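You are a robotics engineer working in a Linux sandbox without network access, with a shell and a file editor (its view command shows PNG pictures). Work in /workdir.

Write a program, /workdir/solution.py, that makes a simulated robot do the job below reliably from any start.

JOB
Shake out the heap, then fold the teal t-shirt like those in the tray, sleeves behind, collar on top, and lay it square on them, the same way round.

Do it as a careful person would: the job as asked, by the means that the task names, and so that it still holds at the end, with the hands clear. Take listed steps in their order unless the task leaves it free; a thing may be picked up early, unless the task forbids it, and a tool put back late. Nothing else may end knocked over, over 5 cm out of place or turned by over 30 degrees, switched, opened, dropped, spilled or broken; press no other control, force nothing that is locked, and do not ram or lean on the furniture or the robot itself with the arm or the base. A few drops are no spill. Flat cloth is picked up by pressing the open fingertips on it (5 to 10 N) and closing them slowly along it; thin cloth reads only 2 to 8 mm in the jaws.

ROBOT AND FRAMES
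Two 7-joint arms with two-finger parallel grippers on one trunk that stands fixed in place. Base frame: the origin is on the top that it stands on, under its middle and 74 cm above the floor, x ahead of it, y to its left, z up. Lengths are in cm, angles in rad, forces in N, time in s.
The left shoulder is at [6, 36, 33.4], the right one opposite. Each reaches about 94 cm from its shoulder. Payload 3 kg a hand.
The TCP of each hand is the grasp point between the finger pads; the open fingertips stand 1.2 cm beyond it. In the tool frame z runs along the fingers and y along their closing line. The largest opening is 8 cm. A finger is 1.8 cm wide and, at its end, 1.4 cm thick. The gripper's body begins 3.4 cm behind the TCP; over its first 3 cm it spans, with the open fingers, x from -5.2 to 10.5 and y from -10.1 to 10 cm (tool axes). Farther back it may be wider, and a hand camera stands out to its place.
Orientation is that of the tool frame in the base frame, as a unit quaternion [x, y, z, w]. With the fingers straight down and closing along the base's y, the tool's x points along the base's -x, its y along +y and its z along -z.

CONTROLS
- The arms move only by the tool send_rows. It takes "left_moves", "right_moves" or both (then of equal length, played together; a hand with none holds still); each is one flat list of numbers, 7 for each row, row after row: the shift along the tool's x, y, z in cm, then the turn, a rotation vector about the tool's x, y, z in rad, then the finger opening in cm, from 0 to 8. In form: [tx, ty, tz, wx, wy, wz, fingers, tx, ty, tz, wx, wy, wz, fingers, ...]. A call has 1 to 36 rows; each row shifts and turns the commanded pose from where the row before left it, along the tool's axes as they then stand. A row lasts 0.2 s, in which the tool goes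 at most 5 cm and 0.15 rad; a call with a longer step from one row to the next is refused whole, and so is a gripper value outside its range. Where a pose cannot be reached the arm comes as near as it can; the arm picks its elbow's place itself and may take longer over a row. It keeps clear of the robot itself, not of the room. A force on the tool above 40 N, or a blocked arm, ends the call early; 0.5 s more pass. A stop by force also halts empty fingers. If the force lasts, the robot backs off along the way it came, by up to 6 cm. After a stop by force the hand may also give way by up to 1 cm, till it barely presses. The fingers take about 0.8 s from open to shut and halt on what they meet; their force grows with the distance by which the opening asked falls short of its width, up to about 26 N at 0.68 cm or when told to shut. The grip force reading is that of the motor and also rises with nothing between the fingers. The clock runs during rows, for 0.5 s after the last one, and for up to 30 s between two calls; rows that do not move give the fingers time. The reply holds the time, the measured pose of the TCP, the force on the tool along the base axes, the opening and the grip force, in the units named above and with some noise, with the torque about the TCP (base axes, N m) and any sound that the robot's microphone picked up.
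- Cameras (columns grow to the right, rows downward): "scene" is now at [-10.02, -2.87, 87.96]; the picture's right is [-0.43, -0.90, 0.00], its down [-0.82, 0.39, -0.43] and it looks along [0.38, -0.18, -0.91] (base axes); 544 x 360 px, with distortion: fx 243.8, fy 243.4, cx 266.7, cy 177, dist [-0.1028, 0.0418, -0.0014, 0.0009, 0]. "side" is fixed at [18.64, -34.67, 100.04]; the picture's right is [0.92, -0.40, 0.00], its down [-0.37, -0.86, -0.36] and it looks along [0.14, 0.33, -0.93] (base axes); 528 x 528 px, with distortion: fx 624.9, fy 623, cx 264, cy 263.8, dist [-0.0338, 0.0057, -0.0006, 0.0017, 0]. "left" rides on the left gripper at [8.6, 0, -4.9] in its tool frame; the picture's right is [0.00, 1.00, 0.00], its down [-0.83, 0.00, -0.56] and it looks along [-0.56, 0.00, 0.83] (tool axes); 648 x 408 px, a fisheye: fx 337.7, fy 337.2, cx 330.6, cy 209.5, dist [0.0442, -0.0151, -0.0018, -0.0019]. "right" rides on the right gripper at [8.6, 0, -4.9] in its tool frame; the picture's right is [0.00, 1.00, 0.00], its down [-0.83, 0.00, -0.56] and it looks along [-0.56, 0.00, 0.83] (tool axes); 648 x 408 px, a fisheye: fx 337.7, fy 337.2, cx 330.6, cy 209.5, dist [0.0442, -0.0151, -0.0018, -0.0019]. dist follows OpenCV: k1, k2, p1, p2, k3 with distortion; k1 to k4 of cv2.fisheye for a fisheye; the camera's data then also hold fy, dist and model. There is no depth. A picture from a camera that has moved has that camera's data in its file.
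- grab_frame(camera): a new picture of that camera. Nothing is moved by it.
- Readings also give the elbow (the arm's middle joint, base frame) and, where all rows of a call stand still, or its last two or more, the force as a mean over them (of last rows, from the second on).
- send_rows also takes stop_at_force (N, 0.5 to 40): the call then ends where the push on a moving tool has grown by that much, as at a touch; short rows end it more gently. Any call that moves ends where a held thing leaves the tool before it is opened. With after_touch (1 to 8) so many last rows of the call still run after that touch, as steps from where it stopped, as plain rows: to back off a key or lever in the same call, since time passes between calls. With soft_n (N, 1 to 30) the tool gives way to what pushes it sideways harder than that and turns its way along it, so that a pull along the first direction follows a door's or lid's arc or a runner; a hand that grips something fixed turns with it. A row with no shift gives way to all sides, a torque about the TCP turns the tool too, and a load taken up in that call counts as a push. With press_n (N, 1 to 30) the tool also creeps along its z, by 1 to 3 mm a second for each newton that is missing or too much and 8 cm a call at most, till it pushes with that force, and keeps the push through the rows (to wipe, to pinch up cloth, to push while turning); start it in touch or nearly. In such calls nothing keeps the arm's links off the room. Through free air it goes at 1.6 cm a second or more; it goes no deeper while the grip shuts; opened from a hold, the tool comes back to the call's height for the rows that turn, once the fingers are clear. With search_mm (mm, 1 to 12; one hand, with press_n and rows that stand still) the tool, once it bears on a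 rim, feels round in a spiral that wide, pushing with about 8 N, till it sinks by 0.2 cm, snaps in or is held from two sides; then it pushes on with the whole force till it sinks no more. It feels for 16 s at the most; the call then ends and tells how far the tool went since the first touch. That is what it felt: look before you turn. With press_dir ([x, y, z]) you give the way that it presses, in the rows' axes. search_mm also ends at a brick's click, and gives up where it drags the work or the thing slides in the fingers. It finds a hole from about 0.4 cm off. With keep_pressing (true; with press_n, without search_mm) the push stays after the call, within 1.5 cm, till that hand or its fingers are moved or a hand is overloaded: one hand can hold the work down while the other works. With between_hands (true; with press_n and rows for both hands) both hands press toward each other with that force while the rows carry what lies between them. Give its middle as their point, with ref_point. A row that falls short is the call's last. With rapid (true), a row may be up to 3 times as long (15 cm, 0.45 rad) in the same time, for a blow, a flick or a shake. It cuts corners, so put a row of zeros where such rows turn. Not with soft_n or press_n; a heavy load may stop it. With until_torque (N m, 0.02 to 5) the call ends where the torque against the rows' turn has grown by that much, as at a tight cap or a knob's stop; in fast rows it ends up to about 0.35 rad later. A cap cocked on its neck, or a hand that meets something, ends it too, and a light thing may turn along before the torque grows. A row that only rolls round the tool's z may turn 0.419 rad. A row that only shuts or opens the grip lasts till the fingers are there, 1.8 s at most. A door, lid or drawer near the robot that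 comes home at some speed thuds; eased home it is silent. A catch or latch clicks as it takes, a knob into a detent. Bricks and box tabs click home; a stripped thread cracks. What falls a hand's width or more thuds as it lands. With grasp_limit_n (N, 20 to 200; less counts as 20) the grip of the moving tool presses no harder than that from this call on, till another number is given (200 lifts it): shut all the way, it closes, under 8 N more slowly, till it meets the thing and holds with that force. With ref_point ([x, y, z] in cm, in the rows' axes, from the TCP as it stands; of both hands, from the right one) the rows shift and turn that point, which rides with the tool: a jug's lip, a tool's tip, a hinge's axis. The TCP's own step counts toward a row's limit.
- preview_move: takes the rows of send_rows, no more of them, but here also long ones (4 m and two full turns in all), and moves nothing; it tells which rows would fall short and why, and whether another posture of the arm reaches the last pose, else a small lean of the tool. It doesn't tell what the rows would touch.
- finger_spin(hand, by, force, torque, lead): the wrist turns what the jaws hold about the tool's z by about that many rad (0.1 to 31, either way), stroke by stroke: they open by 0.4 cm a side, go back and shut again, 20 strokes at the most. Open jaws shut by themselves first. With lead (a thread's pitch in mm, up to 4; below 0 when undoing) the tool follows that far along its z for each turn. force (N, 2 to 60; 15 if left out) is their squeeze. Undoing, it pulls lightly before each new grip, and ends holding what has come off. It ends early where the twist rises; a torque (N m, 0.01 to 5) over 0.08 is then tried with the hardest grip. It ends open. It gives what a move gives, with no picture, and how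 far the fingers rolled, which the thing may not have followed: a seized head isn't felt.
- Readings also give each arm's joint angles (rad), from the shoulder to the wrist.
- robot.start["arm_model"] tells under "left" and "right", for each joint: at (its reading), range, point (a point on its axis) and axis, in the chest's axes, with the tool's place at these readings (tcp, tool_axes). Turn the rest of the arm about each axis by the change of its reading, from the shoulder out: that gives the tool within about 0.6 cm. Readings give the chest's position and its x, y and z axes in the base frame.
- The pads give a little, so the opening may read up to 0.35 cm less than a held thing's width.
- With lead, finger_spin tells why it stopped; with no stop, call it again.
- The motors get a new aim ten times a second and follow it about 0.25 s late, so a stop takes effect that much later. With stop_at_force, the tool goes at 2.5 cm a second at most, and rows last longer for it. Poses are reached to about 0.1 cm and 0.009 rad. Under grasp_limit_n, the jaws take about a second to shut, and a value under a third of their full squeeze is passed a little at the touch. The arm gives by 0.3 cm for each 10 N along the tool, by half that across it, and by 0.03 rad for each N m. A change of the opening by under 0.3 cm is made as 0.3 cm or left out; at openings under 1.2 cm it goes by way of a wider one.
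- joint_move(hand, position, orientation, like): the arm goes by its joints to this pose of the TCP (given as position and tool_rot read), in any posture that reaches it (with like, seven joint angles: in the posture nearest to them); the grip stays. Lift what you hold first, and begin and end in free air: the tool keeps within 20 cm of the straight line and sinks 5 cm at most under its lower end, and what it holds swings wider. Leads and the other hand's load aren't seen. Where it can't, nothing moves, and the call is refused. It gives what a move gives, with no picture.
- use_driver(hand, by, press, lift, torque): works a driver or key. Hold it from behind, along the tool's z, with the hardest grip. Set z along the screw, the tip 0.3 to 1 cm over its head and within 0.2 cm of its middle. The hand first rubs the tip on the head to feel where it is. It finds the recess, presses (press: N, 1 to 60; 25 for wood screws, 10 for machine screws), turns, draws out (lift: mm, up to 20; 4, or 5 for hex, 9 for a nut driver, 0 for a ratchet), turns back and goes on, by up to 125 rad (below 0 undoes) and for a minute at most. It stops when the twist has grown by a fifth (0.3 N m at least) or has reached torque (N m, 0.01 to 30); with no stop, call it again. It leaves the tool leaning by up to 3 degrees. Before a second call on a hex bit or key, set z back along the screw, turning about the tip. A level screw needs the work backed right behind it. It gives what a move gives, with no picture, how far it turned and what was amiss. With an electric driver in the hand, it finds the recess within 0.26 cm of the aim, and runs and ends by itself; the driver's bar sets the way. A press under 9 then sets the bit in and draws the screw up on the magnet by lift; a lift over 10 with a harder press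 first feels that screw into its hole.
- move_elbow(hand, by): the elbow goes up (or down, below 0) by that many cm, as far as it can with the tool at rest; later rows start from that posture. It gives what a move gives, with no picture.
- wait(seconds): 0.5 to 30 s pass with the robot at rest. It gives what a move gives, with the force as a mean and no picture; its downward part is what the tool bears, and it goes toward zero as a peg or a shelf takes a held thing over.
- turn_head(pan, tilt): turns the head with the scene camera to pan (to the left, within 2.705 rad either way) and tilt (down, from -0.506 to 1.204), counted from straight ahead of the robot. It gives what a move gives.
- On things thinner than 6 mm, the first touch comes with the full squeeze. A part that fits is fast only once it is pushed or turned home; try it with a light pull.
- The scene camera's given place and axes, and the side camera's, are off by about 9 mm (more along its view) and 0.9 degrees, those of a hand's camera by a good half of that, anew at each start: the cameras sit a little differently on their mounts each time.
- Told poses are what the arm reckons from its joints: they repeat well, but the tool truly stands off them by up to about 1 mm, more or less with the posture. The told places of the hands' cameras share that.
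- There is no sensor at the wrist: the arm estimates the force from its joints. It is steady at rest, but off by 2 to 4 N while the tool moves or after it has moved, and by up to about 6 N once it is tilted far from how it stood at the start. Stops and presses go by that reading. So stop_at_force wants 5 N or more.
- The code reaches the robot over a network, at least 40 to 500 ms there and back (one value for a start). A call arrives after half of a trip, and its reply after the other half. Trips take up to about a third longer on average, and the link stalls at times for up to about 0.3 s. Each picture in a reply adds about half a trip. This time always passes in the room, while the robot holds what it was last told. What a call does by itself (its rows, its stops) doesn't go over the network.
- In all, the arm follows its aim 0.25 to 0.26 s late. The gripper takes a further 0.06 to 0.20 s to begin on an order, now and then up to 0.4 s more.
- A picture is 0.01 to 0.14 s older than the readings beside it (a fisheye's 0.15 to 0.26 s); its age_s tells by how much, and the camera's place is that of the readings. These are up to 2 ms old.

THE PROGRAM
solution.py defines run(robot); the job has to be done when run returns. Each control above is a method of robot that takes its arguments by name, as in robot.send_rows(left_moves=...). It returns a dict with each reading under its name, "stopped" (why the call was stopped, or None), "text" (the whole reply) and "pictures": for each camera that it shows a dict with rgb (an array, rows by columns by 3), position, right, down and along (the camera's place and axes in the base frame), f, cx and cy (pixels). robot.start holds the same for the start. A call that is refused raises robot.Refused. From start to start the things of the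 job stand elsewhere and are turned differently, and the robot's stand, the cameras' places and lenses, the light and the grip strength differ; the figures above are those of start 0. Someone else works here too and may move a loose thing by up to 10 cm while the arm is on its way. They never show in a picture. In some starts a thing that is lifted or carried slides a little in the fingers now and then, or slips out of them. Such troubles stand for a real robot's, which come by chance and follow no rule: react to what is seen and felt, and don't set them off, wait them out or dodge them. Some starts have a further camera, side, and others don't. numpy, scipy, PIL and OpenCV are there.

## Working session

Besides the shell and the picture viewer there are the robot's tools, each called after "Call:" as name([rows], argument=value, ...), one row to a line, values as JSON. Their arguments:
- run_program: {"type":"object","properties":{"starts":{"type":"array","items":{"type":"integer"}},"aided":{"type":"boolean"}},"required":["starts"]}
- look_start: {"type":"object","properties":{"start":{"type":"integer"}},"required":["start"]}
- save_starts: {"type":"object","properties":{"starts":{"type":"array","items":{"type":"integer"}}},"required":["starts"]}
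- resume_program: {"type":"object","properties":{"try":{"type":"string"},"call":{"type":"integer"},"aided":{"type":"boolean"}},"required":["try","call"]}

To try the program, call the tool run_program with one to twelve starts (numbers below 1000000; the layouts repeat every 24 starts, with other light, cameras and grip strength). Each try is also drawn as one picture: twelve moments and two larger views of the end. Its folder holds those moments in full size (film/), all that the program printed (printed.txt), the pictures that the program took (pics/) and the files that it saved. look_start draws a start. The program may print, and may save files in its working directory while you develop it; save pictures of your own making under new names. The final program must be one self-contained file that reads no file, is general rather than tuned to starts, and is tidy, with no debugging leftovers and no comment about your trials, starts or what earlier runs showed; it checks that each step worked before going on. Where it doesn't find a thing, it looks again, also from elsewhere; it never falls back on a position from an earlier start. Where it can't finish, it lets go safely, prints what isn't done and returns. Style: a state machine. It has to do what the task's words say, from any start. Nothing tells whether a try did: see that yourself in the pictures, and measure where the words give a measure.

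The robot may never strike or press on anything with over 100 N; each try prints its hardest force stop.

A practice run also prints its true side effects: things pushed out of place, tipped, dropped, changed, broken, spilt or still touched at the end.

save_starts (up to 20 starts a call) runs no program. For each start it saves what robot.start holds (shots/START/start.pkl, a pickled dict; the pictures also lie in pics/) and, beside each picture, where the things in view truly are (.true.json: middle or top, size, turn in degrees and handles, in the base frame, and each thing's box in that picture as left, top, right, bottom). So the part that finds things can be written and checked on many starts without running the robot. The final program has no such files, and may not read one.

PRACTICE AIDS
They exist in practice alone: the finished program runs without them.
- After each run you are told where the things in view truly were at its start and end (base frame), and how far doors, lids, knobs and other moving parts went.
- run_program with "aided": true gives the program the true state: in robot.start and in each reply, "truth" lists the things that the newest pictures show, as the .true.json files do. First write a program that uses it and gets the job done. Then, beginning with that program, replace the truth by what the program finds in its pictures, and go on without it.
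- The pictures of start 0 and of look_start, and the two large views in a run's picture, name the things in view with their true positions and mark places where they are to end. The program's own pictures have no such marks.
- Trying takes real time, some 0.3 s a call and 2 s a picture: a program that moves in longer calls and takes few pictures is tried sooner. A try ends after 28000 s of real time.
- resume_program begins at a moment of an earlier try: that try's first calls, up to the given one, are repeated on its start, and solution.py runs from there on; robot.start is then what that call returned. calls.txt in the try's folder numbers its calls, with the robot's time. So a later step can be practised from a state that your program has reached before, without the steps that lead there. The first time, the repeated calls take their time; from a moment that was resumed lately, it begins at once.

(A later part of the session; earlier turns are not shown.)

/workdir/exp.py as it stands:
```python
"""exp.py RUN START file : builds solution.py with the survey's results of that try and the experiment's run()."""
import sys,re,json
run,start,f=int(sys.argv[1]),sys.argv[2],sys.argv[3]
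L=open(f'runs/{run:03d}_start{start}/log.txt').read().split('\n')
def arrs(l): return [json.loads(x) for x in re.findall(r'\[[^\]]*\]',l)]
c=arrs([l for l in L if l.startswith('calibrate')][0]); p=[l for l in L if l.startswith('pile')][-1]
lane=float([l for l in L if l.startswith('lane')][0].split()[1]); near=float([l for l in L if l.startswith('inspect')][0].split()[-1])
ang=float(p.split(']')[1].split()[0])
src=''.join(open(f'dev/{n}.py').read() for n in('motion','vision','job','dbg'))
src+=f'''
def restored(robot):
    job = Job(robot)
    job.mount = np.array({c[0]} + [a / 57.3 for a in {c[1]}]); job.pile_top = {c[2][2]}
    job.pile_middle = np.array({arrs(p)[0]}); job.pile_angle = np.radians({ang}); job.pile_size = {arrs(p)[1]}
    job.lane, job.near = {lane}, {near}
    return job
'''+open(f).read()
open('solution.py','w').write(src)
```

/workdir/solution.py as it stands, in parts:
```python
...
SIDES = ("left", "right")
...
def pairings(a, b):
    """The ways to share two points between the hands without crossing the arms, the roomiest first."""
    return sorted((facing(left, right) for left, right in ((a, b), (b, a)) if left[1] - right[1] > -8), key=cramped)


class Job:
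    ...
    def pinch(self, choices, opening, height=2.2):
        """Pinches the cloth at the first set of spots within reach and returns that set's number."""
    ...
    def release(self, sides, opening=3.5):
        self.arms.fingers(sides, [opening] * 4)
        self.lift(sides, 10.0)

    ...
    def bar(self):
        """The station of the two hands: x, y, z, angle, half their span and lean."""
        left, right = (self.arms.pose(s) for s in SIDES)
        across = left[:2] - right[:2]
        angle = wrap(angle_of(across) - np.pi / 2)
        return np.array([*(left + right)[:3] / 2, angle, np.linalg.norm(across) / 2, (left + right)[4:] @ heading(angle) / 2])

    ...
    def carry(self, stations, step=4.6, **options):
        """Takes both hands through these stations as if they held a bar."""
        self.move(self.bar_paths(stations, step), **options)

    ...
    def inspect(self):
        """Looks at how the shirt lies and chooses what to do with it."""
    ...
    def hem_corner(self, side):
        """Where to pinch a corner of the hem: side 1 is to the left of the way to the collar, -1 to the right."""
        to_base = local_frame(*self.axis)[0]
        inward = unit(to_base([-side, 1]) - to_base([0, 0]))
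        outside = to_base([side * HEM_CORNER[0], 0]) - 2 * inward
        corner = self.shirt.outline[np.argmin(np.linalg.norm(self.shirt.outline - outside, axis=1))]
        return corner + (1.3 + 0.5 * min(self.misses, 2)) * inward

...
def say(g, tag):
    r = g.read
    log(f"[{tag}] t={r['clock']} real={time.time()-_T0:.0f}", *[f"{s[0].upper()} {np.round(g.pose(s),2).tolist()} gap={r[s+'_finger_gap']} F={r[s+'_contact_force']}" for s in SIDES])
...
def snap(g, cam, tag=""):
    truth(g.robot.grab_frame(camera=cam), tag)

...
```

```bash
cd /workdir && cat dev/motion.py dev/vision.py dev/dbg.py; cat ex/b1.py ex/b2.py
```

```text
import time
import numpy as np
import cv2
from scipy import ndimage
from scipy.optimize import least_squares
from scipy.spatial.transform import Rotation

SIDES = ("left", "right")
SIGN = {"left": 1.0, "right": -1.0}
SHOULDER = {s: np.array([6.0, 36.0 * SIGN[s], 33.4]) for s in SIDES}
UPPER_ARM, FOREARM, WRIST_OFFSET, HAND_LENGTH = 32.66, 39.28, 8.8, 20.7
LEANS = np.mgrid[-1.2:1.21:0.05, -1.2:1.21:0.05].reshape(2, -1).T
LEANS = LEANS[np.hypot(*LEANS.T) < 1.25]


def unit(v):
    v = np.asarray(v, float)
    return v / np.maximum(np.linalg.norm(v, axis=-1, keepdims=True), 1e-9)


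def heading(angle):
    return np.array([np.cos(angle), np.sin(angle)])


def angle_of(v):
    return float(np.arctan2(v[1], v[0]))


def wrap(angle, about=0.0, period=2 * np.pi):
    return about + (angle - about + period / 2) % period - period / 2


def finger_axis(lean):
    """Direction of the fingers for a lean (the angle they point forward and to the left)."""
    size = np.linalg.norm(lean, axis=-1, keepdims=True)
    return np.concatenate([unit(lean) * np.sin(size), -np.cos(size)], -1)


def tool_matrix(pose):
    """A pose is x, y, z, yaw, lean x, lean y; at yaw 0 the camera is behind the fingers and looks ahead."""
    upright = Rotation.from_euler("z", pose[3]) * Rotation.from_quat([0, 1, 0, 0])
    return (Rotation.from_rotvec([pose[5], -pose[4], 0]) * upright).as_matrix()


def middle_yaw(side, point):
    """The yaw at which the last joint is in the middle of its range."""
    return angle_of(np.asarray(point[:2]) - SHOULDER[side][:2]) - 0.79 * SIGN[side]


def strain(side, point, leans, other=None):
    """How far (cm) each lean leaves the arm from an easy posture: in reach, the elbow away
    from the wall behind, and the wrist on its own side of the other hand."""
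    z = finger_axis(leans)
    d = point - HAND_LENGTH * z - SHOULDER[side]
    d = d - WRIST_OFFSET * unit(d - z * np.sum(d * z, -1, keepdims=True))
    span = np.linalg.norm(d, axis=-1)
    bend = np.arccos(np.clip((UPPER_ARM ** 2 + span ** 2 - FOREARM ** 2) / (2 * UPPER_ARM * span), -1, 1))
    rise = np.arctan2(d[:, 2], np.hypot(d[:, 0], d[:, 1]))
    elbow_back = -UPPER_ARM * np.cos(rise + bend)
    total = np.maximum(22.5 - span, 0) + np.maximum(span - 69.0, 0) + np.maximum(elbow_back - 14.0, 0)
    if other is not None:
        apart = point[:2] - np.asarray(other[:2])
        total = total + np.maximum(11.5 - np.linalg.norm(apart) / 2 + 26.0 * (z[:, :2] @ unit(apart)), 0)
    return total


def easy_pose(side, point, yaw, other=None, level=False, lean=(0.0, 0.0)):
    """The pose at this point whose lean is nearest to the one wished and easy for the arm.
    With level, it leans only about the closing line, so both fingertips stay equally high."""
    point = np.asarray(point, float)
    leans = np.outer(np.arange(-0.8, 0.81, 0.05), heading(yaw)) if level else LEANS
    cost = np.sum((leans - lean) ** 2, 1) + 0.5 * strain(side, point, leans, other)
    return np.array([*point, yaw, *leans[np.argmin(cost)]])


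def pose_strain(side, pose, other=None):
    return float(strain(side, pose[:3], pose[None, 4:6], other)[0])


class Arms:
    """Sends pose paths to the robot and keeps its newest readings."""

    def __init__(self, robot):
        self.robot = robot
        self.read = robot.start
        self.opening = {s: float(np.clip(robot.start[s + "_finger_gap"], 0, 8)) for s in SIDES}

    def gap(self, side):
        return self.read[side + "_finger_gap"]

    def pose(self, side):
        point = np.array(self.read[side + "_position"], float)
        turn = Rotation.from_quat(self.read[side + "_tool_rot"])
        z = turn.as_matrix()[:, 2]
        lean = unit(z[:2]) * np.arccos(np.clip(-z[2], -1, 1))
        x = (Rotation.from_rotvec([lean[1], -lean[0], 0]).inv() * turn).as_matrix()[:, 0]
        return np.array([*point, wrap(angle_of(-x), middle_yaw(side, point)), *lean])

    def send(self, rows, **options):
        """Plays rows; tells whether all of them ran."""
        for first in range(0, len(next(iter(rows.values()))), 36):
            part = {s: np.asarray(r, float)[first:first + 36] for s, r in rows.items()}
            self.read = self.robot.send_rows(**{s + "_moves": r.ravel().tolist() for s, r in part.items()}, **options)
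            self.opening.update({s: r[-1, 6] for s, r in part.items()})
            if self.read["stopped"] or "out of reach" in self.read["text"]:
                log("SHORT", self.read["stopped"], [l for l in self.read["text"].split("\n") if "out of reach" in l], [(np.round(self.pose(s), 2).tolist(), self.read[s + "_elbow"], self.read[s + "_joint angles"]) for s in SIDES] if "outside" in str(self.read["stopped"]) or "robot" in str(self.read["stopped"]) else "")  #D
                return False
        return True

    def rows(self, paths, step, turn, rest=0, opening=None):
        """Rows that take the hands in step through their lists of poses."""
        chains = {s: np.vstack([self.pose(s), p]) for s, p in paths.items()}
        legs = np.stack([np.diff(c, axis=0) for c in chains.values()])
        swing = np.abs(legs[..., 3]) + np.linalg.norm(legs[..., 4:], axis=-1)
        counts = np.maximum(np.linalg.norm(legs[..., :3], axis=-1) / step, swing / turn).max(0)
        counts = np.maximum(np.ceil(counts), 1).astype(int)
        rows = {}
        for side, chain in chains.items():
            poses = [chain[0]]
            for a, b, n in zip(chain, chain[1:], counts):
                poses += list(np.linspace(a, b, n + 1)[1:])
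            poses += [chain[-1]] * rest
            frames = [tool_matrix(p) for p in poses]
            grip = self.opening[side] if opening is None else opening
            rows[side] = [[*(A.T @ (b[:3] - a[:3])), *Rotation.from_matrix(A.T @ B).as_rotvec(), grip]
                          for a, b, A, B in zip(poses, poses[1:], frames, frames[1:])]
        return rows

    def move(self, paths, step=4.8, turn=0.14, rest=0, opening=None, **options):
        return self.send(self.rows(paths, step, turn, rest, opening), **options)

    def preview(self, paths):
        rows = self.rows(paths, 20.0, 0.6)
        return self.robot.preview_move(**{s + "_moves": np.ravel(r).tolist() for s, r in rows.items()})["text"]

    def can_move(self, paths):
        return "every row is in reach" in self.preview(paths)

    def fingers(self, sides, openings, **options):
        """One row for each opening; a slight roll keeps the rows at their usual length."""
        rows = [[0, 0, 0, 0, 0, 0.002 * (-1) ** i, g] for i, g in enumerate(openings)]
        return self.send({s: rows for s in sides}, **options)

    def raise_elbows(self):
        """Brings back up an elbow that has swung out to the side."""
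        for side in SIDES:
            pose = self.pose(side)
            across = heading(angle_of((pose[:3] - HAND_LENGTH * finger_axis(pose[4:]) - SHOULDER[side])[:2]) + np.pi / 2)
            off = (np.array(self.read[side + "_elbow"]) - SHOULDER[side])[:2] @ across
            if abs(off) > 6.0:
                self.read = self.robot.move_elbow(hand=side, by=15.0)
                log("elbow", side, off, self.read[side + "_elbow"])  #D


# ---------------------------------------------------------------- seeing

CAMERA_AT = np.array([8.6, 0.0, -4.9])
CLEAR_ROWS = 0.70            # share of a hand picture that lies above the fingers
CLEAR_MIDDLE = 0.435         # angle between the fingers and the middle of that share
MAP_LOW, MAP_HIGH, MAP_SCALE = np.array([4.0, -56.0]), np.array([78.0, 72.0]), 5.0


def project(picture, points, mount=np.zeros(6)):
    """Pixels of base-frame points in a hand picture; mount is the camera's shift and turn on its bracket."""
    axes = np.array([picture["right"], picture["down"], picture["along"]])
    d = ((points - np.asarray(picture["position"])) @ axes.T - mount[:3]) @ Rotation.from_rotvec(mount[3:]).as_matrix()
    radius = np.maximum(np.hypot(d[..., 0], d[..., 1]), 1e-9)
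    angle = np.arctan2(radius, d[..., 2])
    scale = angle * np.polyval([*picture["dist"][::-1], 1.0], np.minimum(angle, 1.3) ** 2) / radius
    return np.stack([picture["cx"] + picture["f"] * d[..., 0] * scale,
                     picture["cy"] + picture["fy"] * d[..., 1] * scale], -1)


def to_map(points):
    return (np.asarray(points) - MAP_LOW) * MAP_SCALE


def from_map(cells):
    return np.asarray(cells) / MAP_SCALE + MAP_LOW


def local_frame(origin, angle):
    """Functions between base points and (to the left, ahead) coordinates of a pose on the table."""
    axes = np.array([heading(angle + np.pi / 2), heading(angle)])
    return lambda uv: np.asarray(uv) @ axes + origin, lambda xy: (np.asarray(xy) - origin) @ axes.T


def dense(corners, spacing=0.5):
    """Evenly spaced points along a chain of corners."""
    corners = np.asarray(corners, float)
    run = np.concatenate([[0], np.cumsum(np.linalg.norm(np.diff(corners, axis=0), axis=1))])
    at = np.arange(0, run[-1], spacing)
    return np.column_stack([np.interp(at, run, c) for c in corners.T])


class Patch:
    """One teal region of a top view."""

    def __init__(self, teal, white, unseen):
        self.mask = ndimage.binary_fill_holes(teal)
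        self.points = from_map(np.argwhere(self.mask))
        self.area = len(self.points) / MAP_SCALE ** 2
        self.middle = self.points.mean(0)
        self.cut = bool((ndimage.binary_dilation(self.mask, iterations=2) & unseen).any())
        self.motif = from_map(np.argwhere(self.mask & ~teal & white))
        self.motif_area = len(self.motif) / MAP_SCALE ** 2
        cells = self.mask.astype(np.uint8)
        self.depths = (cv2.distanceTransform(cells, cv2.DIST_L2, 5)
                       - cv2.distanceTransform(1 - cells, cv2.DIST_L2, 5)) / MAP_SCALE
        ring = max(cv2.findContours(cells, cv2.RETR_EXTERNAL, cv2.CHAIN_APPROX_NONE)[0], key=len)[:, 0, ::-1]
        ring = ndimage.gaussian_filter1d(from_map(ring), 1.2, axis=0, mode="wrap")
        self.outline = dense(np.vstack([ring, ring[:1]]), 0.25)

    def depth(self, points):
        """How far inside the outline the points lie; below zero outside."""
        return ndimage.map_coordinates(self.depths, to_map(np.atleast_2d(points)).T, order=1, mode="nearest")

    def corners(self):
        """Corners that stick out, as (point, direction inward, sharpness in rad), the sharpest first."""
        ring = self.outline
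        sharp = np.zeros(len(ring))
        for n in (6, 14):
            back, ahead = unit(np.roll(ring, n, 0) - ring), unit(np.roll(ring, -n, 0) - ring)
            bulges = self.depth((np.roll(ring, n, 0) + np.roll(ring, -n, 0)) / 2) > 0
            sharp += np.where(bulges, np.pi - np.arccos(np.clip(np.sum(back * ahead, 1), -1, 1)), 0) / 2
        peaks = np.flatnonzero((sharp == ndimage.maximum_filter1d(sharp, 21, mode="wrap")) & (sharp > 0.6))
        return [(ring[i], unit(back[i] + ahead[i]), sharp[i]) for i in peaks[np.argsort(-sharp[peaks])]]

    def fit(self, shape, origin, angle):
        """Lays a chain of points on the outline, from a first guess: origin, angle and the mean misfit."""
        def misfit(p):
            return self.depth(local_frame(p[:2], p[2])[0](shape))
        p = least_squares(misfit, [*origin, angle], loss="soft_l1", f_scale=0.5, x_scale=[1, 1, 0.05], max_nfev=15).x
        return p[:2], p[2], float(np.abs(misfit(p)).mean())


class TopView:
    """A hand picture redrawn as seen from straight above a level plane."""

    def __init__(self, picture, height, mount):
        self.picture, self.height = picture, height
        size = ((MAP_HIGH - MAP_LOW) * MAP_SCALE).astype(int)
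        ground = from_map(np.moveaxis(np.indices(size), 0, -1))
        pixels = project(picture, np.dstack([ground, np.full(size, height)]), mount).astype(np.float32)
        rows, columns = picture["rgb"].shape[:2]
        unseen = (pixels < 1).any(-1) | (pixels[..., 0] > columns - 2) | (pixels[..., 1] > CLEAR_ROWS * rows)
        rgb = cv2.remap(picture["rgb"], pixels[..., 0], pixels[..., 1], cv2.INTER_LINEAR).astype(np.float32)
        rgb = cv2.GaussianBlur(rgb, (0, 0), 0.9) + 1.0
        seen = rgb[~unseen][::7]
        spread = np.ptp(seen, axis=1) / seen.mean(1)
        grey = np.median(seen[spread <= max(0.25, np.quantile(spread, 0.2))], axis=0)
        self.rgb = rgb = rgb / grey
        tint = ((rgb[..., 1] + rgb[..., 2]) / 2 - rgb[..., 0]) / rgb.sum(-1)
        teal = ndimage.binary_opening((tint > 0.075) & (rgb[..., 1] > 1.15 * rgb[..., 0]) & ~unseen, iterations=2)
        white = rgb[..., 0] > 1.5 * np.median(rgb[teal, 0]) if teal.any() else teal
        self.brown = ndimage.binary_opening((tint < -0.05) & ~unseen, iterations=1)
        self.unseen = unseen
        labels, count = ndimage.label(teal)
        areas = ndimage.sum_labels(teal, labels, np.arange(1, count + 1)) / MAP_SCALE ** 2
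        self.patches = [Patch(labels == i + 1, white, unseen) for i in np.argsort(-areas)[:4] if areas[i] > 40]

    def table_end(self, lane):
        """How far ahead the table reaches along this line, as far as the view shows."""
        row, first = to_map([45.0, lane - 20]).astype(int)
        beyond = (self.brown | self.unseen)[row:, first:first + int(40 * MAP_SCALE)].mean(1) > 0.3
        return 45.0 + np.argmax(np.append(beyond, True)) / MAP_SCALE


def viewing_pose(side, target, height, yaw=0.0, slant=0.0, other=None):
    """A pose whose camera, at this height, has the target in the middle, seen at this slant or as near it as is easy."""
    poses = []
    for angle in slant + np.arange(0, 0.7, 0.04):
        pose = np.array([0, 0, 0, yaw, *(heading(yaw) * (angle - CLEAR_MIDDLE))])
        camera = [*(np.asarray(target[:2]) - heading(yaw) * height * np.tan(min(angle, 1.0))), height]
        pose[:3] = camera - tool_matrix(pose) @ CAMERA_AT
        poses.append(pose)
    return min(poses, key=lambda p: round(pose_strain(side, p, other), 1))


# ---------------------------------------------------------------- the shirt's shape

# Half the outline of the flat shirt: to the side of its middle line, and up from the hem.
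HEM_CORNER, ARMPIT, CUFF_LOW, CUFF_HIGH = (15.5, 0.0), (15.6, 25.3), (19.5, 25.0), (23.8, 33.5)
SHOULDER_END, NECK_PEAK, NECK_DIP = (13.0, 39.5), (5.1, 43.0), (0.0, 40.8)


def both_sides(half):
    points = dense(half, 1.0)
    return np.vstack([points, points * [-1, 1]])


HEM_SHAPE = both_sides([(0.5, 0), HEM_CORNER, (HEM_CORNER[0], 18.0)])
NECK_SHAPE = both_sides([(11.0, 40.4), NECK_PEAK, (3.0, 41.3), NECK_DIP])


def find_hem(patch):
    """The best place for the hem and the sides above it: the hem's middle, the way to the collar, the misfit."""
    guesses = []
    for angle in np.arange(0, 2 * np.pi, 0.1):
        to_base, to_local = local_frame(patch.middle, angle)
        u, v = to_local(patch.outline).T
        band = u[(v > v.min() + 4) & (v < v.min() + 16)]
        if len(band):
            origin = to_base([(band.min() + band.max()) / 2, v.min() + 0.5])
            guesses.append((np.abs(patch.depth(local_frame(origin, angle)[0](HEM_SHAPE))).mean(), angle, origin))
    guesses.sort(key=lambda g: g[0])
    return min((patch.fit(HEM_SHAPE, origin, angle) for _, angle, origin in guesses[:4]), key=lambda f: f[2])

_T0 = time.time()
def log(*a):
    with open("log.txt", "a") as f:
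        print(*[np.round(x, 2).tolist() if isinstance(x, np.ndarray) else (round(float(x), 2) if isinstance(x, (float, np.floating)) else x) for x in a], file=f)
def say(g, tag):
    r = g.read
    log(f"[{tag}] t={r['clock']} real={time.time()-_T0:.0f}", *[f"{s[0].upper()} {np.round(g.pose(s),2).tolist()} gap={r[s+'_finger_gap']} F={r[s+'_contact_force']}" for s in SIDES])
def truth(r, tag=""):
    for t in r.get("truth") or []:
        if t["name"] == "teal t-shirt":
            log("  TRUTH", tag, {k: t[k] for k in ("centre", "top_z", "own_corners", "neck", "lies_open") if k in t})
def snap(g, cam, tag=""):
    truth(g.robot.grab_frame(camera=cam), tag)
def run(robot):
    job = restored(robot); A = job.arms
    job.inspect()
    cs = [(p + 1.7 * d) for p, d, sharp in job.shirt.corners()]
    L = min(cs, key=lambda c: np.linalg.norm(c - [28, 16])); R = min(cs, key=lambda c: np.linalg.norm(c - [57, -20]))
    job.pinch([facing(L, R)], 4.0)
    x, y, z, angle, now, _ = job.bar(); half = now + 0.8; lane = -5
    job.carry([(x, y, z + 9, angle, now, 0), (48, lane, 43, 0, half, 0)], rest=1)
    job.shake(SIDES); say(A, "up")
    job.carry([(28, lane, 37, 0, half, 0)], rest=3); snap(A, "left")
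    job.carry([(50, lane, 15, 0, half, 0)], rest=1); snap(A, "left"); robot.grab_frame(camera="scene")
    job.carry([(55, lane, 9, 0, half, 0)], rest=1); snap(A, "left")
    job.carry([(59, lane, 3, 0, half, 0)], rest=1); snap(A, "left")
    job.release(SIDES)
    job.inspect()
def run(robot):
    job = restored(robot); A = job.arms
    half = job.bar()[4]; lane = -5
    job.carry([(24, lane, 37, 0, half, 0)], rest=3); snap(A, "left")
    job.carry([(47, lane, 15, 0, half, 0), (53, lane, 8, 0, half, 0), (56.5, lane, 3, 0, half, 0)], rest=1); snap(A, "left")
    job.carry([(59, lane, 2.2, 0, half, 0)], rest=1); snap(A, "left")
    job.release(SIDES)
    job.inspect()
    job.pinch(pairings(job.hem_corner(1), job.hem_corner(-1)), 3.0)
    x, y, z, angle, now, _ = job.bar()
    job.carry([(x - 1, y, 2.8, angle, now, 0), (21, lane, 2.8, 0, now, 0)], 2.0, rest=1)
    job.release(SIDES, 3.0)
    job.inspect()
```

```bash
cd /workdir && ls runs | tail -20; cat runs/025_start5/log.txt; cat runs/026_start5/log.txt; ls runs/025_start5 runs/025_start5/pics; cat tmp/insp.py tmp/mc.py tmp/crop.py
```

```text
022_start5
022_start6
022_start7
022_start8
022_start9
023_start5
024_start0
024_start1
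024_start10
024_start11
024_start2
024_start3
024_start4
024_start5
024_start6
024_start7
024_start8
024_start9
025_start5
026_start5
  TRUTH  {'centre': [38.2, -8.5, 0.5], 'top_z': 2.2, 'own_corners': [[27.8, -35.1, 0.8], [47.1, -11.9, 1.0], [28.4, 15.6, 0.4], [57.9, -20.4, 0.4]], 'neck': [50.5, 4.3, 0.5], 'lies_open': 0.69}
inspect area 1027.32 cut False hem [43.46, -24.43] 102.55 1.04 neck -0.82 37.88 0.72 motif 0.0 near 21.0
[pinched] t=92.9 real=325 L [28.1, 15.23, 1.54, -0.91, -0.0, -0.0] gap=0.55 F=[1.9, 0.5, 6.7] R [56.23, -20.39, 1.51, 2.23, -0.0, -0.0] gap=0.35 F=[0.5, 0.3, 4.8]
[up] t=99.9 real=370 L [47.99, 18.21, 42.85, -1.57, 0.0, 0.01] gap=0.51 F=[0.1, -0.5, -0.9] R [47.88, -28.68, 42.67, 1.57, 0.0, 0.0] gap=0.35 F=[0.4, 1.6, 0.6]
  TRUTH  {'centre': [27.5, -5.0, 25.0], 'top_z': 37.8, 'own_corners': [[29.1, -20.4, 3.8], [27.9, 10.5, 5.1], [27.9, 18.6, 36.3], [27.7, -29.8, 36.3]], 'neck': [31.9, -5.2, 27.2], 'lies_open': 0.18}
  TRUTH  {'centre': [45.6, -5.0, 6.0], 'top_z': 15.5, 'own_corners': [[29.2, -20.4, 0.2], [30.1, 9.9, 0.2], [50.0, 18.4, 14.1], [49.9, -29.7, 13.8]], 'neck': [54.3, -5.2, 5.0], 'lies_open': 0.57}
  TRUTH  {'centre': [48.6, -5.0, 2.5], 'top_z': 9.6, 'own_corners': [[29.2, -20.4, 0.2], [30.2, 10.0, 0.2], [55.1, 18.4, 8.3], [55.2, -29.6, 8.0]], 'neck': [60.6, -5.2, 0.2], 'lies_open': 0.7}
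  TRUTH  {'centre': [50.1, -5.0, 0.9], 'top_z': 4.2, 'own_corners': [[29.2, -20.4, 0.2], [30.2, 10.0, 0.2], [59.0, 18.5, 2.3], [59.1, -29.6, 2.0]], 'neck': [63.9, -5.5, 0.2], 'lies_open': 0.77}
  TRUTH  {'centre': [50.1, -5.0, 0.9], 'top_z': 4.3, 'own_corners': [[29.2, -20.4, 0.2], [30.2, 10.0, 0.2], [58.9, 18.5, 1.5], [62.3, -28.2, 0.2]], 'neck': [64.0, -5.5, 0.2], 'lies_open': 0.78}
inspect area 1157.6 cut False hem [29.24, -4.64] -1.67 0.4 neck 1.1 33.3 0.55 motif 0.0 near 21.0
  TRUTH  {'centre': [29.0, 19.1, 11.6], 'top_z': 37.8, 'own_corners': [[42.4, 18.2, 1.3], [18.1, 19.5, 3.0], [23.8, 18.6, 36.4], [45.5, 25.9, 0.8]], 'neck': [25.0, 24.6, 13.3], 'lies_open': 0.17}
  TRUTH  {'centre': [38.5, 18.0, 2.1], 'top_z': 6.4, 'own_corners': [[45.0, 20.0, 0.4], [25.2, 17.0, 2.6], [56.5, 18.1, 2.2], [46.9, 26.9, 0.9]], 'neck': [37.2, 23.6, 2.7], 'lies_open': 0.24}
  TRUTH  {'centre': [40.6, 17.7, 2.1], 'top_z': 6.2, 'own_corners': [[46.6, 20.3, 0.5], [27.7, 15.8, 3.0], [59.1, 18.3, 1.5], [48.2, 27.0, 0.9]], 'neck': [38.8, 23.3, 2.8], 'lies_open': 0.25}
  TRUTH  {'centre': [40.3, 17.7, 2.1], 'top_z': 6.3, 'own_corners': [[46.6, 20.3, 0.5], [27.4, 15.8, 2.8], [59.8, 17.8, 1.7], [48.2, 27.0, 0.9]], 'neck': [38.7, 23.4, 2.8], 'lies_open': 0.25}
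inspect area 354.88 cut False hem [42.34, 11.88] 96.08 1.85 neck -8.98 8.77 0.49 motif 0.0 near 21.0
[pinched] t=128.2 real=211 L [56.91, 16.25, 1.63, -2.99, 0.0, 0.0] gap=0.55 F=[2.1, -0.8, 6.2] R [27.66, 11.85, 1.85, 0.16, 0.0, -0.0] gap=0.39 F=[0.4, 0.6, 6.7]
elbow right -21.87 [-0.38, -43.18, 64.61]
  TRUTH  {'centre': [19.1, -5.6, 1.9], 'top_z': 5.7, 'own_corners': [[18.2, 1.5, 0.9], [17.7, -18.9, 1.5], [21.5, 13.9, 1.8], [12.0, 5.1, 0.9]], 'neck': [13.6, -5.4, 2.7], 'lies_open': 0.24}
elbow right -11.51 [-0.62, -43.99, 64.39]
  TRUTH  {'centre': [19.1, -5.6, 1.9], 'top_z': 5.7, 'own_corners': [[18.2, 1.5, 0.9], [17.7, -18.9, 1.5], [21.5, 13.9, 1.8], [12.0, 5.1, 0.9]], 'neck': [13.6, -5.4, 2.7], 'lies_open': 0.24}
inspect area 339.84 cut False hem [11.86, -5.1] 1.48 1.85 neck 10.65 11.67 0.73 motif 0.0 near 21.0
runs/025_start5:
calls.txt
film
film.png
log.txt
pics
printed.txt
solution.py

runs/025_start5/pics:
060_left.json
060_left.png
070_left.json
070_left.png
072_left.json
072_left.png
073_scene.json
073_scene.png
075_left.json
075_left.png
077_left.json
077_left.png
083_left.json
083_left.png
import sys,re
from stage import *
# insp.py RUN starts... : top views taken from high up, one row per start
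run=int(sys.argv[1]); starts=[a for a in sys.argv[2:] if '=' not in a]; opt=dict(a.split('=') for a in sys.argv[2:] if '=' in a)
n=int(opt.get('n',6)); res=float(opt.get('res',4.0)); skip=int(opt.get('skip',0))
rows=[]
for s in starts:
    ims=[]
    for f in pics(run,s,'left'):
        c=load(f)
        if c['position'][2]>50 and c['position'][0]>39 and c['position'][1]<10 and int(f.split('/')[-1][:3])>38:
            ims.append(tile(f,f"{s}:{f.split('/')[-1][:3]}",res,(12,70,-36,30)))
    ims=ims[skip:skip+n]
    while len(ims)<n: ims.append(np.zeros((int(58*res),int(66*res),3),np.uint8))
    rows+=ims
sheet(rows,int(opt.get('c',n)))
import sys
from stage import *
# mc.py RUN start:n ... [box=] [res=] [c=] [z=]  top views from several starts
run=int(sys.argv[1]); opt=dict(a.split('=') for a in sys.argv[2:] if '=' in a)
box=tuple(map(int,opt.get('box','12,70,-36,26').split(','))); res=float(opt.get('res',8)); z=float(opt.get('z',0.4)); ims=[]
for a in sys.argv[2:]:
    if '=' in a: continue
    s,n=a.split(':'); f=glob.glob(f'/workdir/runs/{run:03d}_start{s}/pics/{int(n):03d}_*.png')[0]
    o=ortho(load(f),z,*box,res).astype(np.float32); g=o[...,1]; m=np.median(g[g>0])
    o=np.clip((o/m)**1.6*130,0,255).astype(np.uint8); cv2.putText(o,a,(4,16),0,.55,(255,255,0),2); ims.append(o)
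sheet(ims,min(int(opt.get('c',3)),len(ims)))
import sys
from stage import *
# crop.py run start n:x0,y0,x1,y1 ...
run,start=int(sys.argv[1]),int(sys.argv[2]); ims=[]
for a in sys.argv[3:]:
    n,*b=a.split(':')
    f=glob.glob(f'/workdir/runs/{run:03d}_start{start}/pics/{int(n):03d}_*.png')[0]
    im=gam(cv2.imread(f)[...,::-1])
    if b: x0,y0,x1,y1=map(int,b[0].split(',')); im=im[y0:y1,x0:x1]
    s=min(530/im.shape[1],440/im.shape[0]); im=cv2.resize(im,None,fx=s,fy=s,interpolation=cv2.INTER_CUBIC)
    o=np.zeros((440,530,3),np.uint8); o[:im.shape[0],:im.shape[1]]=im[:440,:530]; cv2.putText(o,n,(4,16),0,.55,(255,255,0),2); ims.append(o)
sheet(ims,min(3,len(ims)))
```

```bash
cd /workdir && cat runs/026_start5/calls.txt | tail -30 | cut -c1-300; cat runs/026_start5/printed.txt | head -40 | cut -c1-400
```

```text
48 85.3 s preview_move
49 89.9 s send_rows
50 92.9 s send_rows
51 97.3 s send_rows
52 99.9 s send_rows
53 103.4 s send_rows
54 103.7 s grab_frame
55 108.0 s send_rows
56 108.3 s grab_frame
57 109.7 s send_rows
58 110.1 s grab_frame
59 111.9 s send_rows
60 113.3 s send_rows
61 113.6 s preview_move
62 117.7 s send_rows
63 118.1 s grab_frame
64 118.7 s preview_move
65 125.2 s send_rows
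66 128.2 s send_rows
67 134.7 s send_rows
68 136.3 s send_rows
69 137.9 s send_rows
70 138.2 s preview_move
71 142.3 s send_rows
72 144.1 s move_elbow
73 144.4 s grab_frame
74 145.0 s preview_move
75 147.0 s send_rows
76 148.2 s move_elbow
77 148.6 s grab_frame
```

```bash
cd /workdir && tail -12 runs/025_start5/calls.txt && cat > ex/b3.py <<'EOF'
def run(robot):
    job = restored(robot); A = job.arms
    lane = -5
    job.inspect()
    job.pinch(pairings(job.hem_corner(1), job.hem_corner(-1)), 3.0)
    x, y, z, angle, now, _ = job.bar()
    job.carry([(x - 1, y, 2.8, angle, now, 0), (22, lane, 2.8, 0, now, 0)], 2.0, rest=1)
    say(A, "pulled"); snap(A, "left")
    job.release(SIDES, 3.0)
    job.inspect()
EOF
python3 exp.py 25 5 ex/b3.py || python3 exp.py 24 5 ex/b3.py; tail -22 solution.py
```

```text
55 106.1 s send_rows
56 106.5 s grab_frame
57 107.0 s grab_frame
58 108.6 s send_rows
59 109.0 s grab_frame
60 110.6 s send_rows
61 110.9 s grab_frame
62 112.7 s send_rows
63 114.2 s send_rows
64 114.5 s preview_move
65 118.5 s send_rows
66 118.9 s grab_frame
    for t in r.get("truth") or []:
        if t["name"] == "teal t-shirt":
            log("  TRUTH", tag, {k: t[k] for k in ("centre", "top_z", "own_corners", "neck", "lies_open") if k in t})
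def snap(g, cam, tag=""):
    truth(g.robot.grab_frame(camera=cam), tag)

def restored(robot):
    job = Job(robot)
    job.mount = np.array([0.06, -0.06, -1.34] + [a / 57.3 for a in [-0.17, 0.01, -0.35]]); job.pile_top = 3.8
    job.pile_middle = np.array([41.59, 39.52]); job.pile_angle = np.radians(3.29); job.pile_size = [17.08, 20.72]
    job.lane, job.near = -4.0, 21.0
    return job
def run(robot):
    job = restored(robot); A = job.arms
    lane = -5
    job.inspect()
    job.pinch(pairings(job.hem_corner(1), job.hem_corner(-1)), 3.0)
    x, y, z, angle, now, _ = job.bar()
    job.carry([(x - 1, y, 2.8, angle, now, 0), (22, lane, 2.8, 0, now, 0)], 2.0, rest=1)
    say(A, "pulled"); snap(A, "left")
    job.release(SIDES, 3.0)
    job.inspect()Traceback (most recent call last):
  File "/workdir/exp.py", line 6, in <module>
    c=arrs([l for l in L if l.startswith('calibrate')][0]); p=[l for l in L if l.startswith('pile')][-1]
           ~~~~~~~~~~~~~~~~~~~~~~~~~~~~~~~~~~~~~~~~~~~^^^
IndexError: list index out of range
```

Call:
resume_program(try="025_start5", call=65, aided=true)

```text
start 5: the program ran to its end; ended at 139 s after 13 calls; force stops 0; side effects: none; picture: runs/027_start5/film.png
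truly, at the start (base frame, cm): teal t-shirt middle [27.4, -26.2, 3.2], its own corners (two of the hem, then the upper outer ends) [[35.3, -26.9, 0.1], [28.0, -26.6, 0.1], [23.9, -15.7, 0.1], [31.7, -34.6, 0.1]], the middle of its top edge [19.4, -22.7, 0.5], 20% lying open
truly, at the end (base frame, cm): teal t-shirt middle [43.6, -4.9, 0.3], its own corners (two of the hem, then the upper outer ends) [[20.6, -21.2, 0.3], [21.3, 10.8, 1.0], [53.2, 18.6, 1.3], [54.6, -29.4, 0.8]], the middle of its top edge [63.5, -4.7, 0.2], 98% lying open
```

```bash
cd /workdir && cat runs/027_start5/log.txt; ls runs/027_start5/pics; cd tmp && python3 mc.py 27 $(ls ../runs/027_start5/pics/*left.png | sed 's/.*\/0*\([0-9]*\)_left.png/5:\1/' | tr '\n' ' ') box=12,70,-36,26 res=8 c=3
```

```text
  TRUTH  {'centre': [50.1, -5.0, 0.9], 'top_z': 4.3, 'own_corners': [[29.2, -20.4, 0.2], [30.2, 10.0, 0.2], [58.9, 18.5, 1.5], [62.3, -28.2, 0.2]], 'neck': [64.0, -5.5, 0.2], 'lies_open': 0.78}
inspect area 1156.0 cut False hem [29.29, -4.52] -1.92 0.39 neck 0.45 33.43 0.56 motif 0.0 near 21.0
[pinched] t=128.7 real=129 L [30.97, 9.37, 1.54, -1.61, -0.0, 0.01] gap=0.16 F=[0.1, 1.8, 5.9] R [29.94, -18.98, 1.62, 1.53, -0.0, 0.0] gap=0.16 F=[0.1, 1.6, 3.1]
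[pulled] t=130.7 real=140 L [22.0, 9.2, 2.65, -1.57, -0.01, 0.0] gap=0.16 F=[1.8, -0.4, 1.1] R [22.01, -19.21, 2.66, 1.57, -0.35, -0.1] gap=0.16 F=[0.7, 1.4, -0.2]
  TRUTH  {'centre': [43.6, -4.9, 0.3], 'top_z': 2.1, 'own_corners': [[21.5, -21.0, 1.7], [22.0, 10.7, 1.7], [53.2, 18.6, 1.3], [54.6, -29.4, 0.8]], 'neck': [63.5, -4.7, 0.2], 'lies_open': 0.98}
  TRUTH  {'centre': [43.6, -4.9, 0.3], 'top_z': 1.8, 'own_corners': [[20.6, -21.2, 0.3], [21.3, 10.8, 1.0], [53.2, 18.6, 1.3], [54.6, -29.4, 0.8]], 'neck': [63.5, -4.7, 0.2], 'lies_open': 0.98}
inspect area 1471.96 cut False hem [20.74, -4.8] -0.75 0.46 neck 0.56 41.56 0.48 motif 0.0 near 21.0
sleeve 1 [-0.67, 0.93]
sleeve -1 [-1.07, 0.18]
090_left.json
090_left.png
097_left.json
097_left.png
103_left.json
103_left.png
```

View /workdir/tmp/o.png

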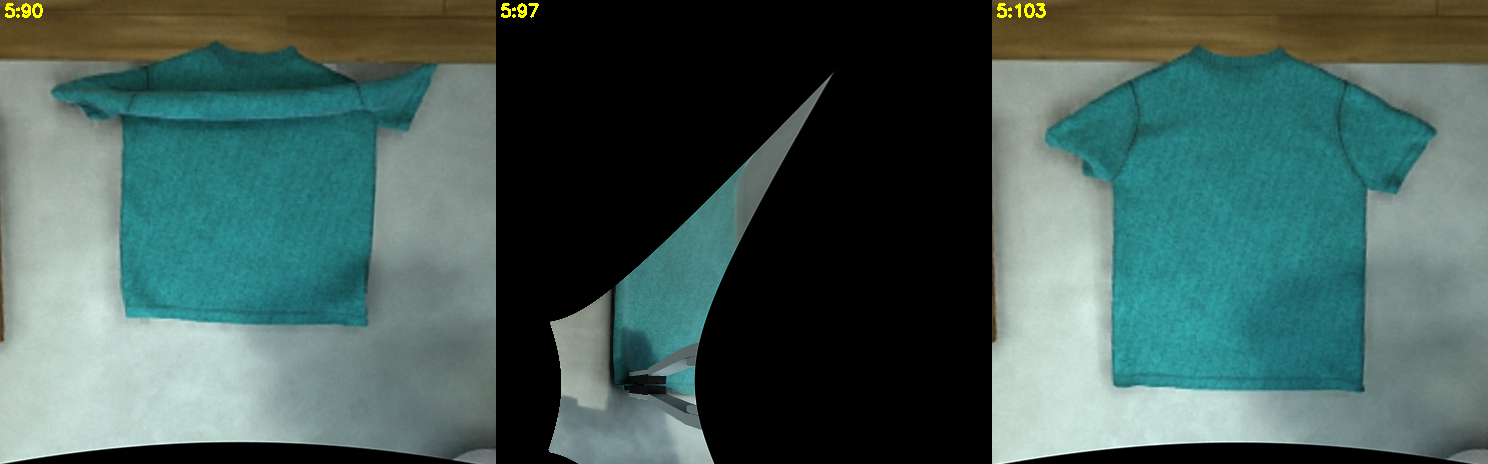

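```bash
cd /workdir && for d in runs/02[24]_start*; do echo "== $d lane $(grep '^lane' $d/log.txt | cut -d' ' -f2) near $(grep '^inspect' $d/log.txt | head -1 | awk '{print $NF}') $(grep '^pile' $d/log.txt | head -1 | cut -c1-50)"; grep -B3 SETBACK $d/log.txt | grep -E "STATE|SETBACK|SHORT|no route" | cut -c1-200 | sed 's/L \[.*//' ; done; cat tmp/lg.py tmp/mock.py tmp/stage.py
```

```text
== runs/022_start0 lane -4.0 near 21.0 pile [41.47, 39.06] -12.83 [17.15, 20.7] 341.6 [2.
== runs/022_start1 lane -4.19 near 21.0 pile [44.8, 38.89] 14.53 [17.54, 21.44] 362.8 [2.7
== runs/022_start10 lane -4.0 near 21.0 pile [44.34, 39.96] 7.05 [17.58, 21.41] 362.52 [2.
== runs/022_start11 lane -8.41 near 24.8 pile [48.2, 33.39] -6.83 [17.62, 21.56] 366.08 [2.
== runs/022_start2 lane -5.64 near 24.6 pile [47.4, 35.8] -4.87 [17.9, 22.05] 381.72 [3.02
[STATE take_corners] t=70.7 real=563 
SHORT stopped in row 8 (left hand): the force on the tool passed its limit at 40 N (the readings are from after the stop); the commanded pose is now the measured one [] 
SETBACK the pinch was stopped
== runs/022_start3 lane -4.32 near 21.0 pile [43.01, 38.43] -12.4 [17.3, 20.94] 349.56 [2.
== runs/022_start4 lane -4.0 near 24.6 pile [50.37, 40.92] 1.58 [17.53, 21.6] 363.8 [2.78
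[STATE take_hem] t=110.2 real=756 
SETBACK the cloth is not in the fingers
== runs/022_start5 lane -4.0 near 21.0 pile [41.59, 39.52] 3.29 [17.08, 20.72] 340.6 [2.6
== runs/022_start6 lane -5.16 near 25.0 pile [47.34, 36.37] 5.35 [17.72, 22.06] 377.6 [2.9
== runs/022_start7 lane -9.84 near 25.0 pile [47.86, 33.92] 19.19 [17.81, 21.84] 375.24 [2
== runs/022_start8 lane -4.0 near 21.0 pile [43.78, 39.0] 1.03 [17.26, 20.91] 350.96 [2.7
[STATE take_corners] t=84.4 real=522 
SHORT stopped in row 8 (left hand): the force on the tool passed its limit at 40 N (the readings are from after the stop); the commanded pose is now the measured one [] 
SETBACK the pinch was stopped
[STATE shake_out] t=103.8 real=617 
SHORT stopped in row 9 (left hand): the force on the tool passed its limit at 40 N (the readings are from after the stop); the commanded pose is now the measured one [] 
SETBACK the pinch was stopped
== runs/022_start9 lane -4.0 near 21.0 pile [41.6, 39.04] 10.17 [17.16, 20.85] 344.52 [2.
== runs/024_start0 lane -4.0 near 21.0 pile [41.47, 39.06] -12.83 [17.15, 20.7] 341.6 [2.
== runs/024_start1 lane -4.19 near 21.0 pile [44.8, 38.89] 14.53 [17.54, 21.44] 362.8 [2.7
[STATE take_side] t=145.4 real=1006 
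SETBACK the cloth is not in the fingers
== runs/024_start10 lane -4.0 near 21.0 pile [44.34, 39.96] 7.05 [17.58, 21.41] 362.52 [2.
== runs/024_start11 lane -8.43 near 25.0 pile [48.19, 33.38] -6.86 [17.61, 21.58] 366.28 [2
[STATE take_hem] t=130.5 real=852 
no route {'left': [39.18, -29.82, 2.2, 0.19, 0.0, 0.0], 'right': [63.95, -24.99, 2.2, 3.33, -0.0, -0.0]} left hand would fall short: row 2 (row 2: the arm would meet the other arm; short by 3.8 cm and
no route {'left': [63.95, -24.99, 2.2, -2.95, 0.05, 0.01], 'right': [39.18, -29.82, 2.2, 0.19, 0.0, 0.0]} left hand would fall short: row 7, 8 (row 7: the arm is stretched; short by 4.0 cm and 0.192 r
SETBACK no place to pinch is within reach
[STATE take_hem] t=136.4 real=878 
no route {'left': [39.64, -29.53, 2.2, 0.21, 0.0, 0.0], 'right': [63.53, -24.52, 2.2, 3.35, -0.0, -0.0]} left hand would fall short: row 2 (row 2: the arm would meet the other arm; short by 3.8 cm and
no route {'left': [63.53, -24.52, 2.2, -2.94, -0.0, -0.0], 'right': [39.64, -29.53, 2.2, 0.21, 0.0, 0.0]} left hand would fall short: row 7, 8 (row 7: the arm is stretched; short by 4.0 cm and 0.157 r
SETBACK no place to pinch is within reach
no route {'left': [39.76, -29.0, 2.2, 0.2, 0.0, 0.0], 'right': [63.12, -24.25, 2.2, 3.34, -0.0, -0.0]} left hand would fall short: row 3 (row 3: the arm would meet the other arm; short by 1.3 cm and 0
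no route {'left': [63.12, -24.25, 2.2, -2.94, -0.0, -0.0], 'right': [39.76, -29.0, 2.2, 0.2, 0.0, 0.0]} left hand would fall short: row 7, 8 (row 7: the arm is stretched; short by 3.9 cm and 0.157 rad
SETBACK no place to pinch is within reach
no route {'left': [39.86, -29.07, 2.2, 0.21, 0.0, 0.0], 'right': [63.15, -24.15, 2.2, 3.35, -0.0, -0.0]} left hand would fall short: row 3 (row 3: the arm would meet the other arm; short by 1.3 cm and
no route {'left': [63.15, -24.15, 2.2, -2.93, -0.0, -0.0], 'right': [39.86, -29.07, 2.2, 0.21, 0.0, 0.0]} left hand would fall short: row 7, 8 (row 7: the arm is stretched; short by 3.6 cm and 0.14 ra
SETBACK no place to pinch is within reach
== runs/024_start2 lane -5.64 near 24.4 pile [47.4, 35.8] -4.87 [17.9, 22.05] 381.72 [3.02
== runs/024_start3 lane -4.32 near 21.0 pile [43.01, 38.43] -12.4 [17.3, 20.94] 349.56 [2.
SHORT stopped in row 7 (left hand): the held thing left the tool; the commanded pose is now the measured one [] 
SETBACK stopped in row 7 (left hand): the held thing left the tool; the commanded pose is now the measured one
SHORT stopped in row 18 (left hand): the arm was blocked (arm near the other arm); the commanded pose is now the measured one [] 
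SETBACK stopped in row 18 (left hand): the arm was blocked (arm near the other arm); the commanded pose is now the measured one
== runs/024_start4 lane -4.0 near 25.0 pile [50.37, 40.92] 1.61 [17.55, 21.57] 364.2 [2.8
== runs/024_start5 lane -4.0 near 21.0 pile [41.59, 39.52] 3.29 [17.08, 20.72] 340.6 [2.6
== runs/024_start6 lane -5.09 near 25.2 pile [47.45, 36.45] 5.4 [17.75, 21.9] 375.76 [2.9,
SHORT stopped in row 4 (left hand): the arm was blocked (arm near the other arm); the commanded pose is now the measured one [] 
SETBACK stopped in row 4 (left hand): the arm was blocked (arm near the other arm); the commanded pose is now the measured one
== runs/024_start7 lane -9.82 near 25.0 pile [47.9, 33.93] 19.15 [17.83, 21.86] 375.96 [2.
SHORT stopped in row 12 (right hand): the force on the tool passed its limit at 40 N (the readings are from after the stop); the commanded pose is now the measured one [] 
SETBACK stopped in row 12 (right hand): the force on the tool passed its limit at 40 N (the readings are from after the stop); the commanded pose is now the measured one
== runs/024_start8 lane -4.0 near 21.0 pile [43.76, 38.99] 1.02 [17.29, 20.93] 351.08 [2.
== runs/024_start9 lane -4.0 near 21.0 pile [41.62, 39.08] 10.17 [17.15, 20.82] 344.64 [2
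import sys,re,glob
run=int(sys.argv[1])
for s in sys.argv[2:]:
    print('==',s)
    out=[]
    for l in open(f'/workdir/runs/{run:03d}_start{s}/log.txt'):
        l=l.strip()
        if l.startswith('[STATE'):
            m=re.match(r'\[STATE (\w+)\] t=(\S+)',l)
            if m.group(1) not in('inspect','spread'): out.append(f'\n {m.group(2)} {m.group(1)}')
        elif l.startswith('[pinched'): out.append('gap'+'/'.join(re.findall(r'gap=(\S+)',l)))
        elif l.startswith('[up') or l.startswith('[taut'):
            y=[float(x) for x in re.findall(r'[LR] \[[^,]+, ([^,]+),',l)]; out.append(f'{l[1:3]}{y[0]-y[1]:.1f}')
        elif l.startswith('inspect'): out.append('| '+re.sub(r'(\d\.\d)\d(?=[,\]])',r'\1',l[8:]).replace(' cut False',''))
        elif l.startswith('SHORT') and 'as was asked' not in l: out.append('!!'+l[6:150])
        elif l.startswith('SETBACK'): out.append('!!'+l[:45])
        elif l.startswith('no route'): out.append('noroute')
        elif l.split(' ')[0] in('measure','check','side','fix'): out.append('| '+l)
    print(' '.join(out))
import sys,os,inspect,pickle,time
sys.path.insert(0,'/workdir/tmp')
from stage import *
from scipy.spatial.transform import Rotation as R
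os.chdir('/tmp'); 
if os.path.exists('log.txt'): os.remove('log.txt')
G={}; exec(open('/workdir/solution.py').read(),G)
G['CLEAR_ROWS']=0.76
def P(run,n): return load(glob.glob(f'/workdir/runs/{run:03d}_start3/pics/{n:03d}_*.png')[0])
class Robot:
    class Refused(Exception): pass
    def __init__(s):
        s.start=pickle.load(open('/workdir/shots/3/start.pkl','rb')); s.r=dict(s.start); s.r['stopped']=None; s.r['text']=''; s.n=0
    def send_rows(s,**k):
        for side in ('left','right'):
            if side+'_moves' in k:
                rows=np.reshape(k[side+'_moves'],(-1,7)); assert len(rows)<=36
                p=np.array(s.r[side+'_position']); q=R.from_quat(s.r[side+'_tool_rot']); f=3 if k.get('rapid') else 1
                if k.get('stop_at_force'): rows=rows[:5]
                for r in rows:
                    assert np.linalg.norm(r[:3])<=5*f and np.linalg.norm(r[3:6])<=.15*f and 0<=r[6]<=8,r
                    p=p+q.apply(r[:3]); q=q*R.from_rotvec(r[3:6])
                s.r[side+'_position']=p.tolist(); s.r[side+'_tool_rot']=q.as_quat().tolist(); s.r[side+'_finger_gap']=max(r[6],.4); n=len(rows)
        s.r['clock']=round(s.r['clock']+.2*n+.7,1)
        return dict(s.r)
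    def preview_move(s,**k):
        assert all(len(v)<=36*7 for v in k.values())
        return {'text':'every row is in reach'}
    def move_elbow(s,**k): return dict(s.r)
    def wait(s,**k): return dict(s.r)
    def grab_frame(s,camera):
        st=[f.function for f in inspect.stack()]
        if 'find_pile' in st or 'check' in st or ('survey' in st and 'find_shirt' not in st): c=P(9,3)
        elif 'survey' in st: c=P(9,7)
        elif 'shake_out' in st: c=P(9,19)
        elif 'inspect' in st: s.n+=1; c=P(9,36) if s.n==1 else P(11,56)
        elif 'fold_hem' in st: c=P(14,80)
        elif 'stack' in st: c=P(14,95)
        else: c=P(9,52)
        return {**s.r,'pictures':{camera:c}}
t=time.time()
try: G['run'](Robot())
finally: print(open('log.txt').read()); print(time.time()-t)
import sys,glob
from geo import *
def gam(im):
    g=np.log(0.5)/np.log(np.clip(np.median(im[im>0])/255,0.1,0.9)); return (255*(im/255.)**min(g,1)).astype(np.uint8)
def tile(f,tag='',res=5.4,box=(12,68,-40,35)):
    c=load(f); o=gam(ortho(c,0.3,*box,res)); cv2.putText(o,tag,(4,16),0,.55,(255,255,0),2); return o
def sheet(ims,cols=4,out='/workdir/tmp/o.png'):
    ims=list(ims)
    while len(ims)%cols: ims.append(np.zeros_like(ims[0]))
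    save(out,np.vstack([np.hstack(ims[i:i+cols]) for i in range(0,len(ims),cols)]))
def pics(run,start,cam): return [f for f in sorted(glob.glob(f'/workdir/runs/{run:03d}_start{start}/pics/*_{cam}.png')) if '/000_' not in f]
def lib(*names):
    G={}
    exec('\n'.join(open(f'/workdir/dev/{n}.py').read() for n in names),G); return G
class Draw:
    def __init__(s,view,box=(8,72,-42,40),k=1.0):
        s.k=k; s.box=box; r=np.clip(view.rgb*130,0,255).astype(np.uint8); r[view.unseen]//=2
        a=[int((box[0]-4)*5),int((box[1]-4)*5),int((box[2]+56)*5),int((box[3]+56)*5)]
        s.im=cv2.resize(np.ascontiguousarray(r[a[0]:a[1],a[2]:a[3]][::-1,::-1]),None,fx=k,fy=k,interpolation=cv2.INTER_CUBIC)
    def px(s,p): return (int(round(((s.box[3]-p[1])*5-.5)*s.k-.5)),int(round(((s.box[1]-p[0])*5-.5)*s.k-.5)))
    def dots(s,P,c,r=1):
        for p in np.atleast_2d(P): cv2.circle(s.im,s.px(p),r,c,-1 if r<3 else 1)
    def text(s,t,row=0): cv2.putText(s.im,t,(3,14+15*row),0,.45,(255,255,0),1,cv2.LINE_AA)
```

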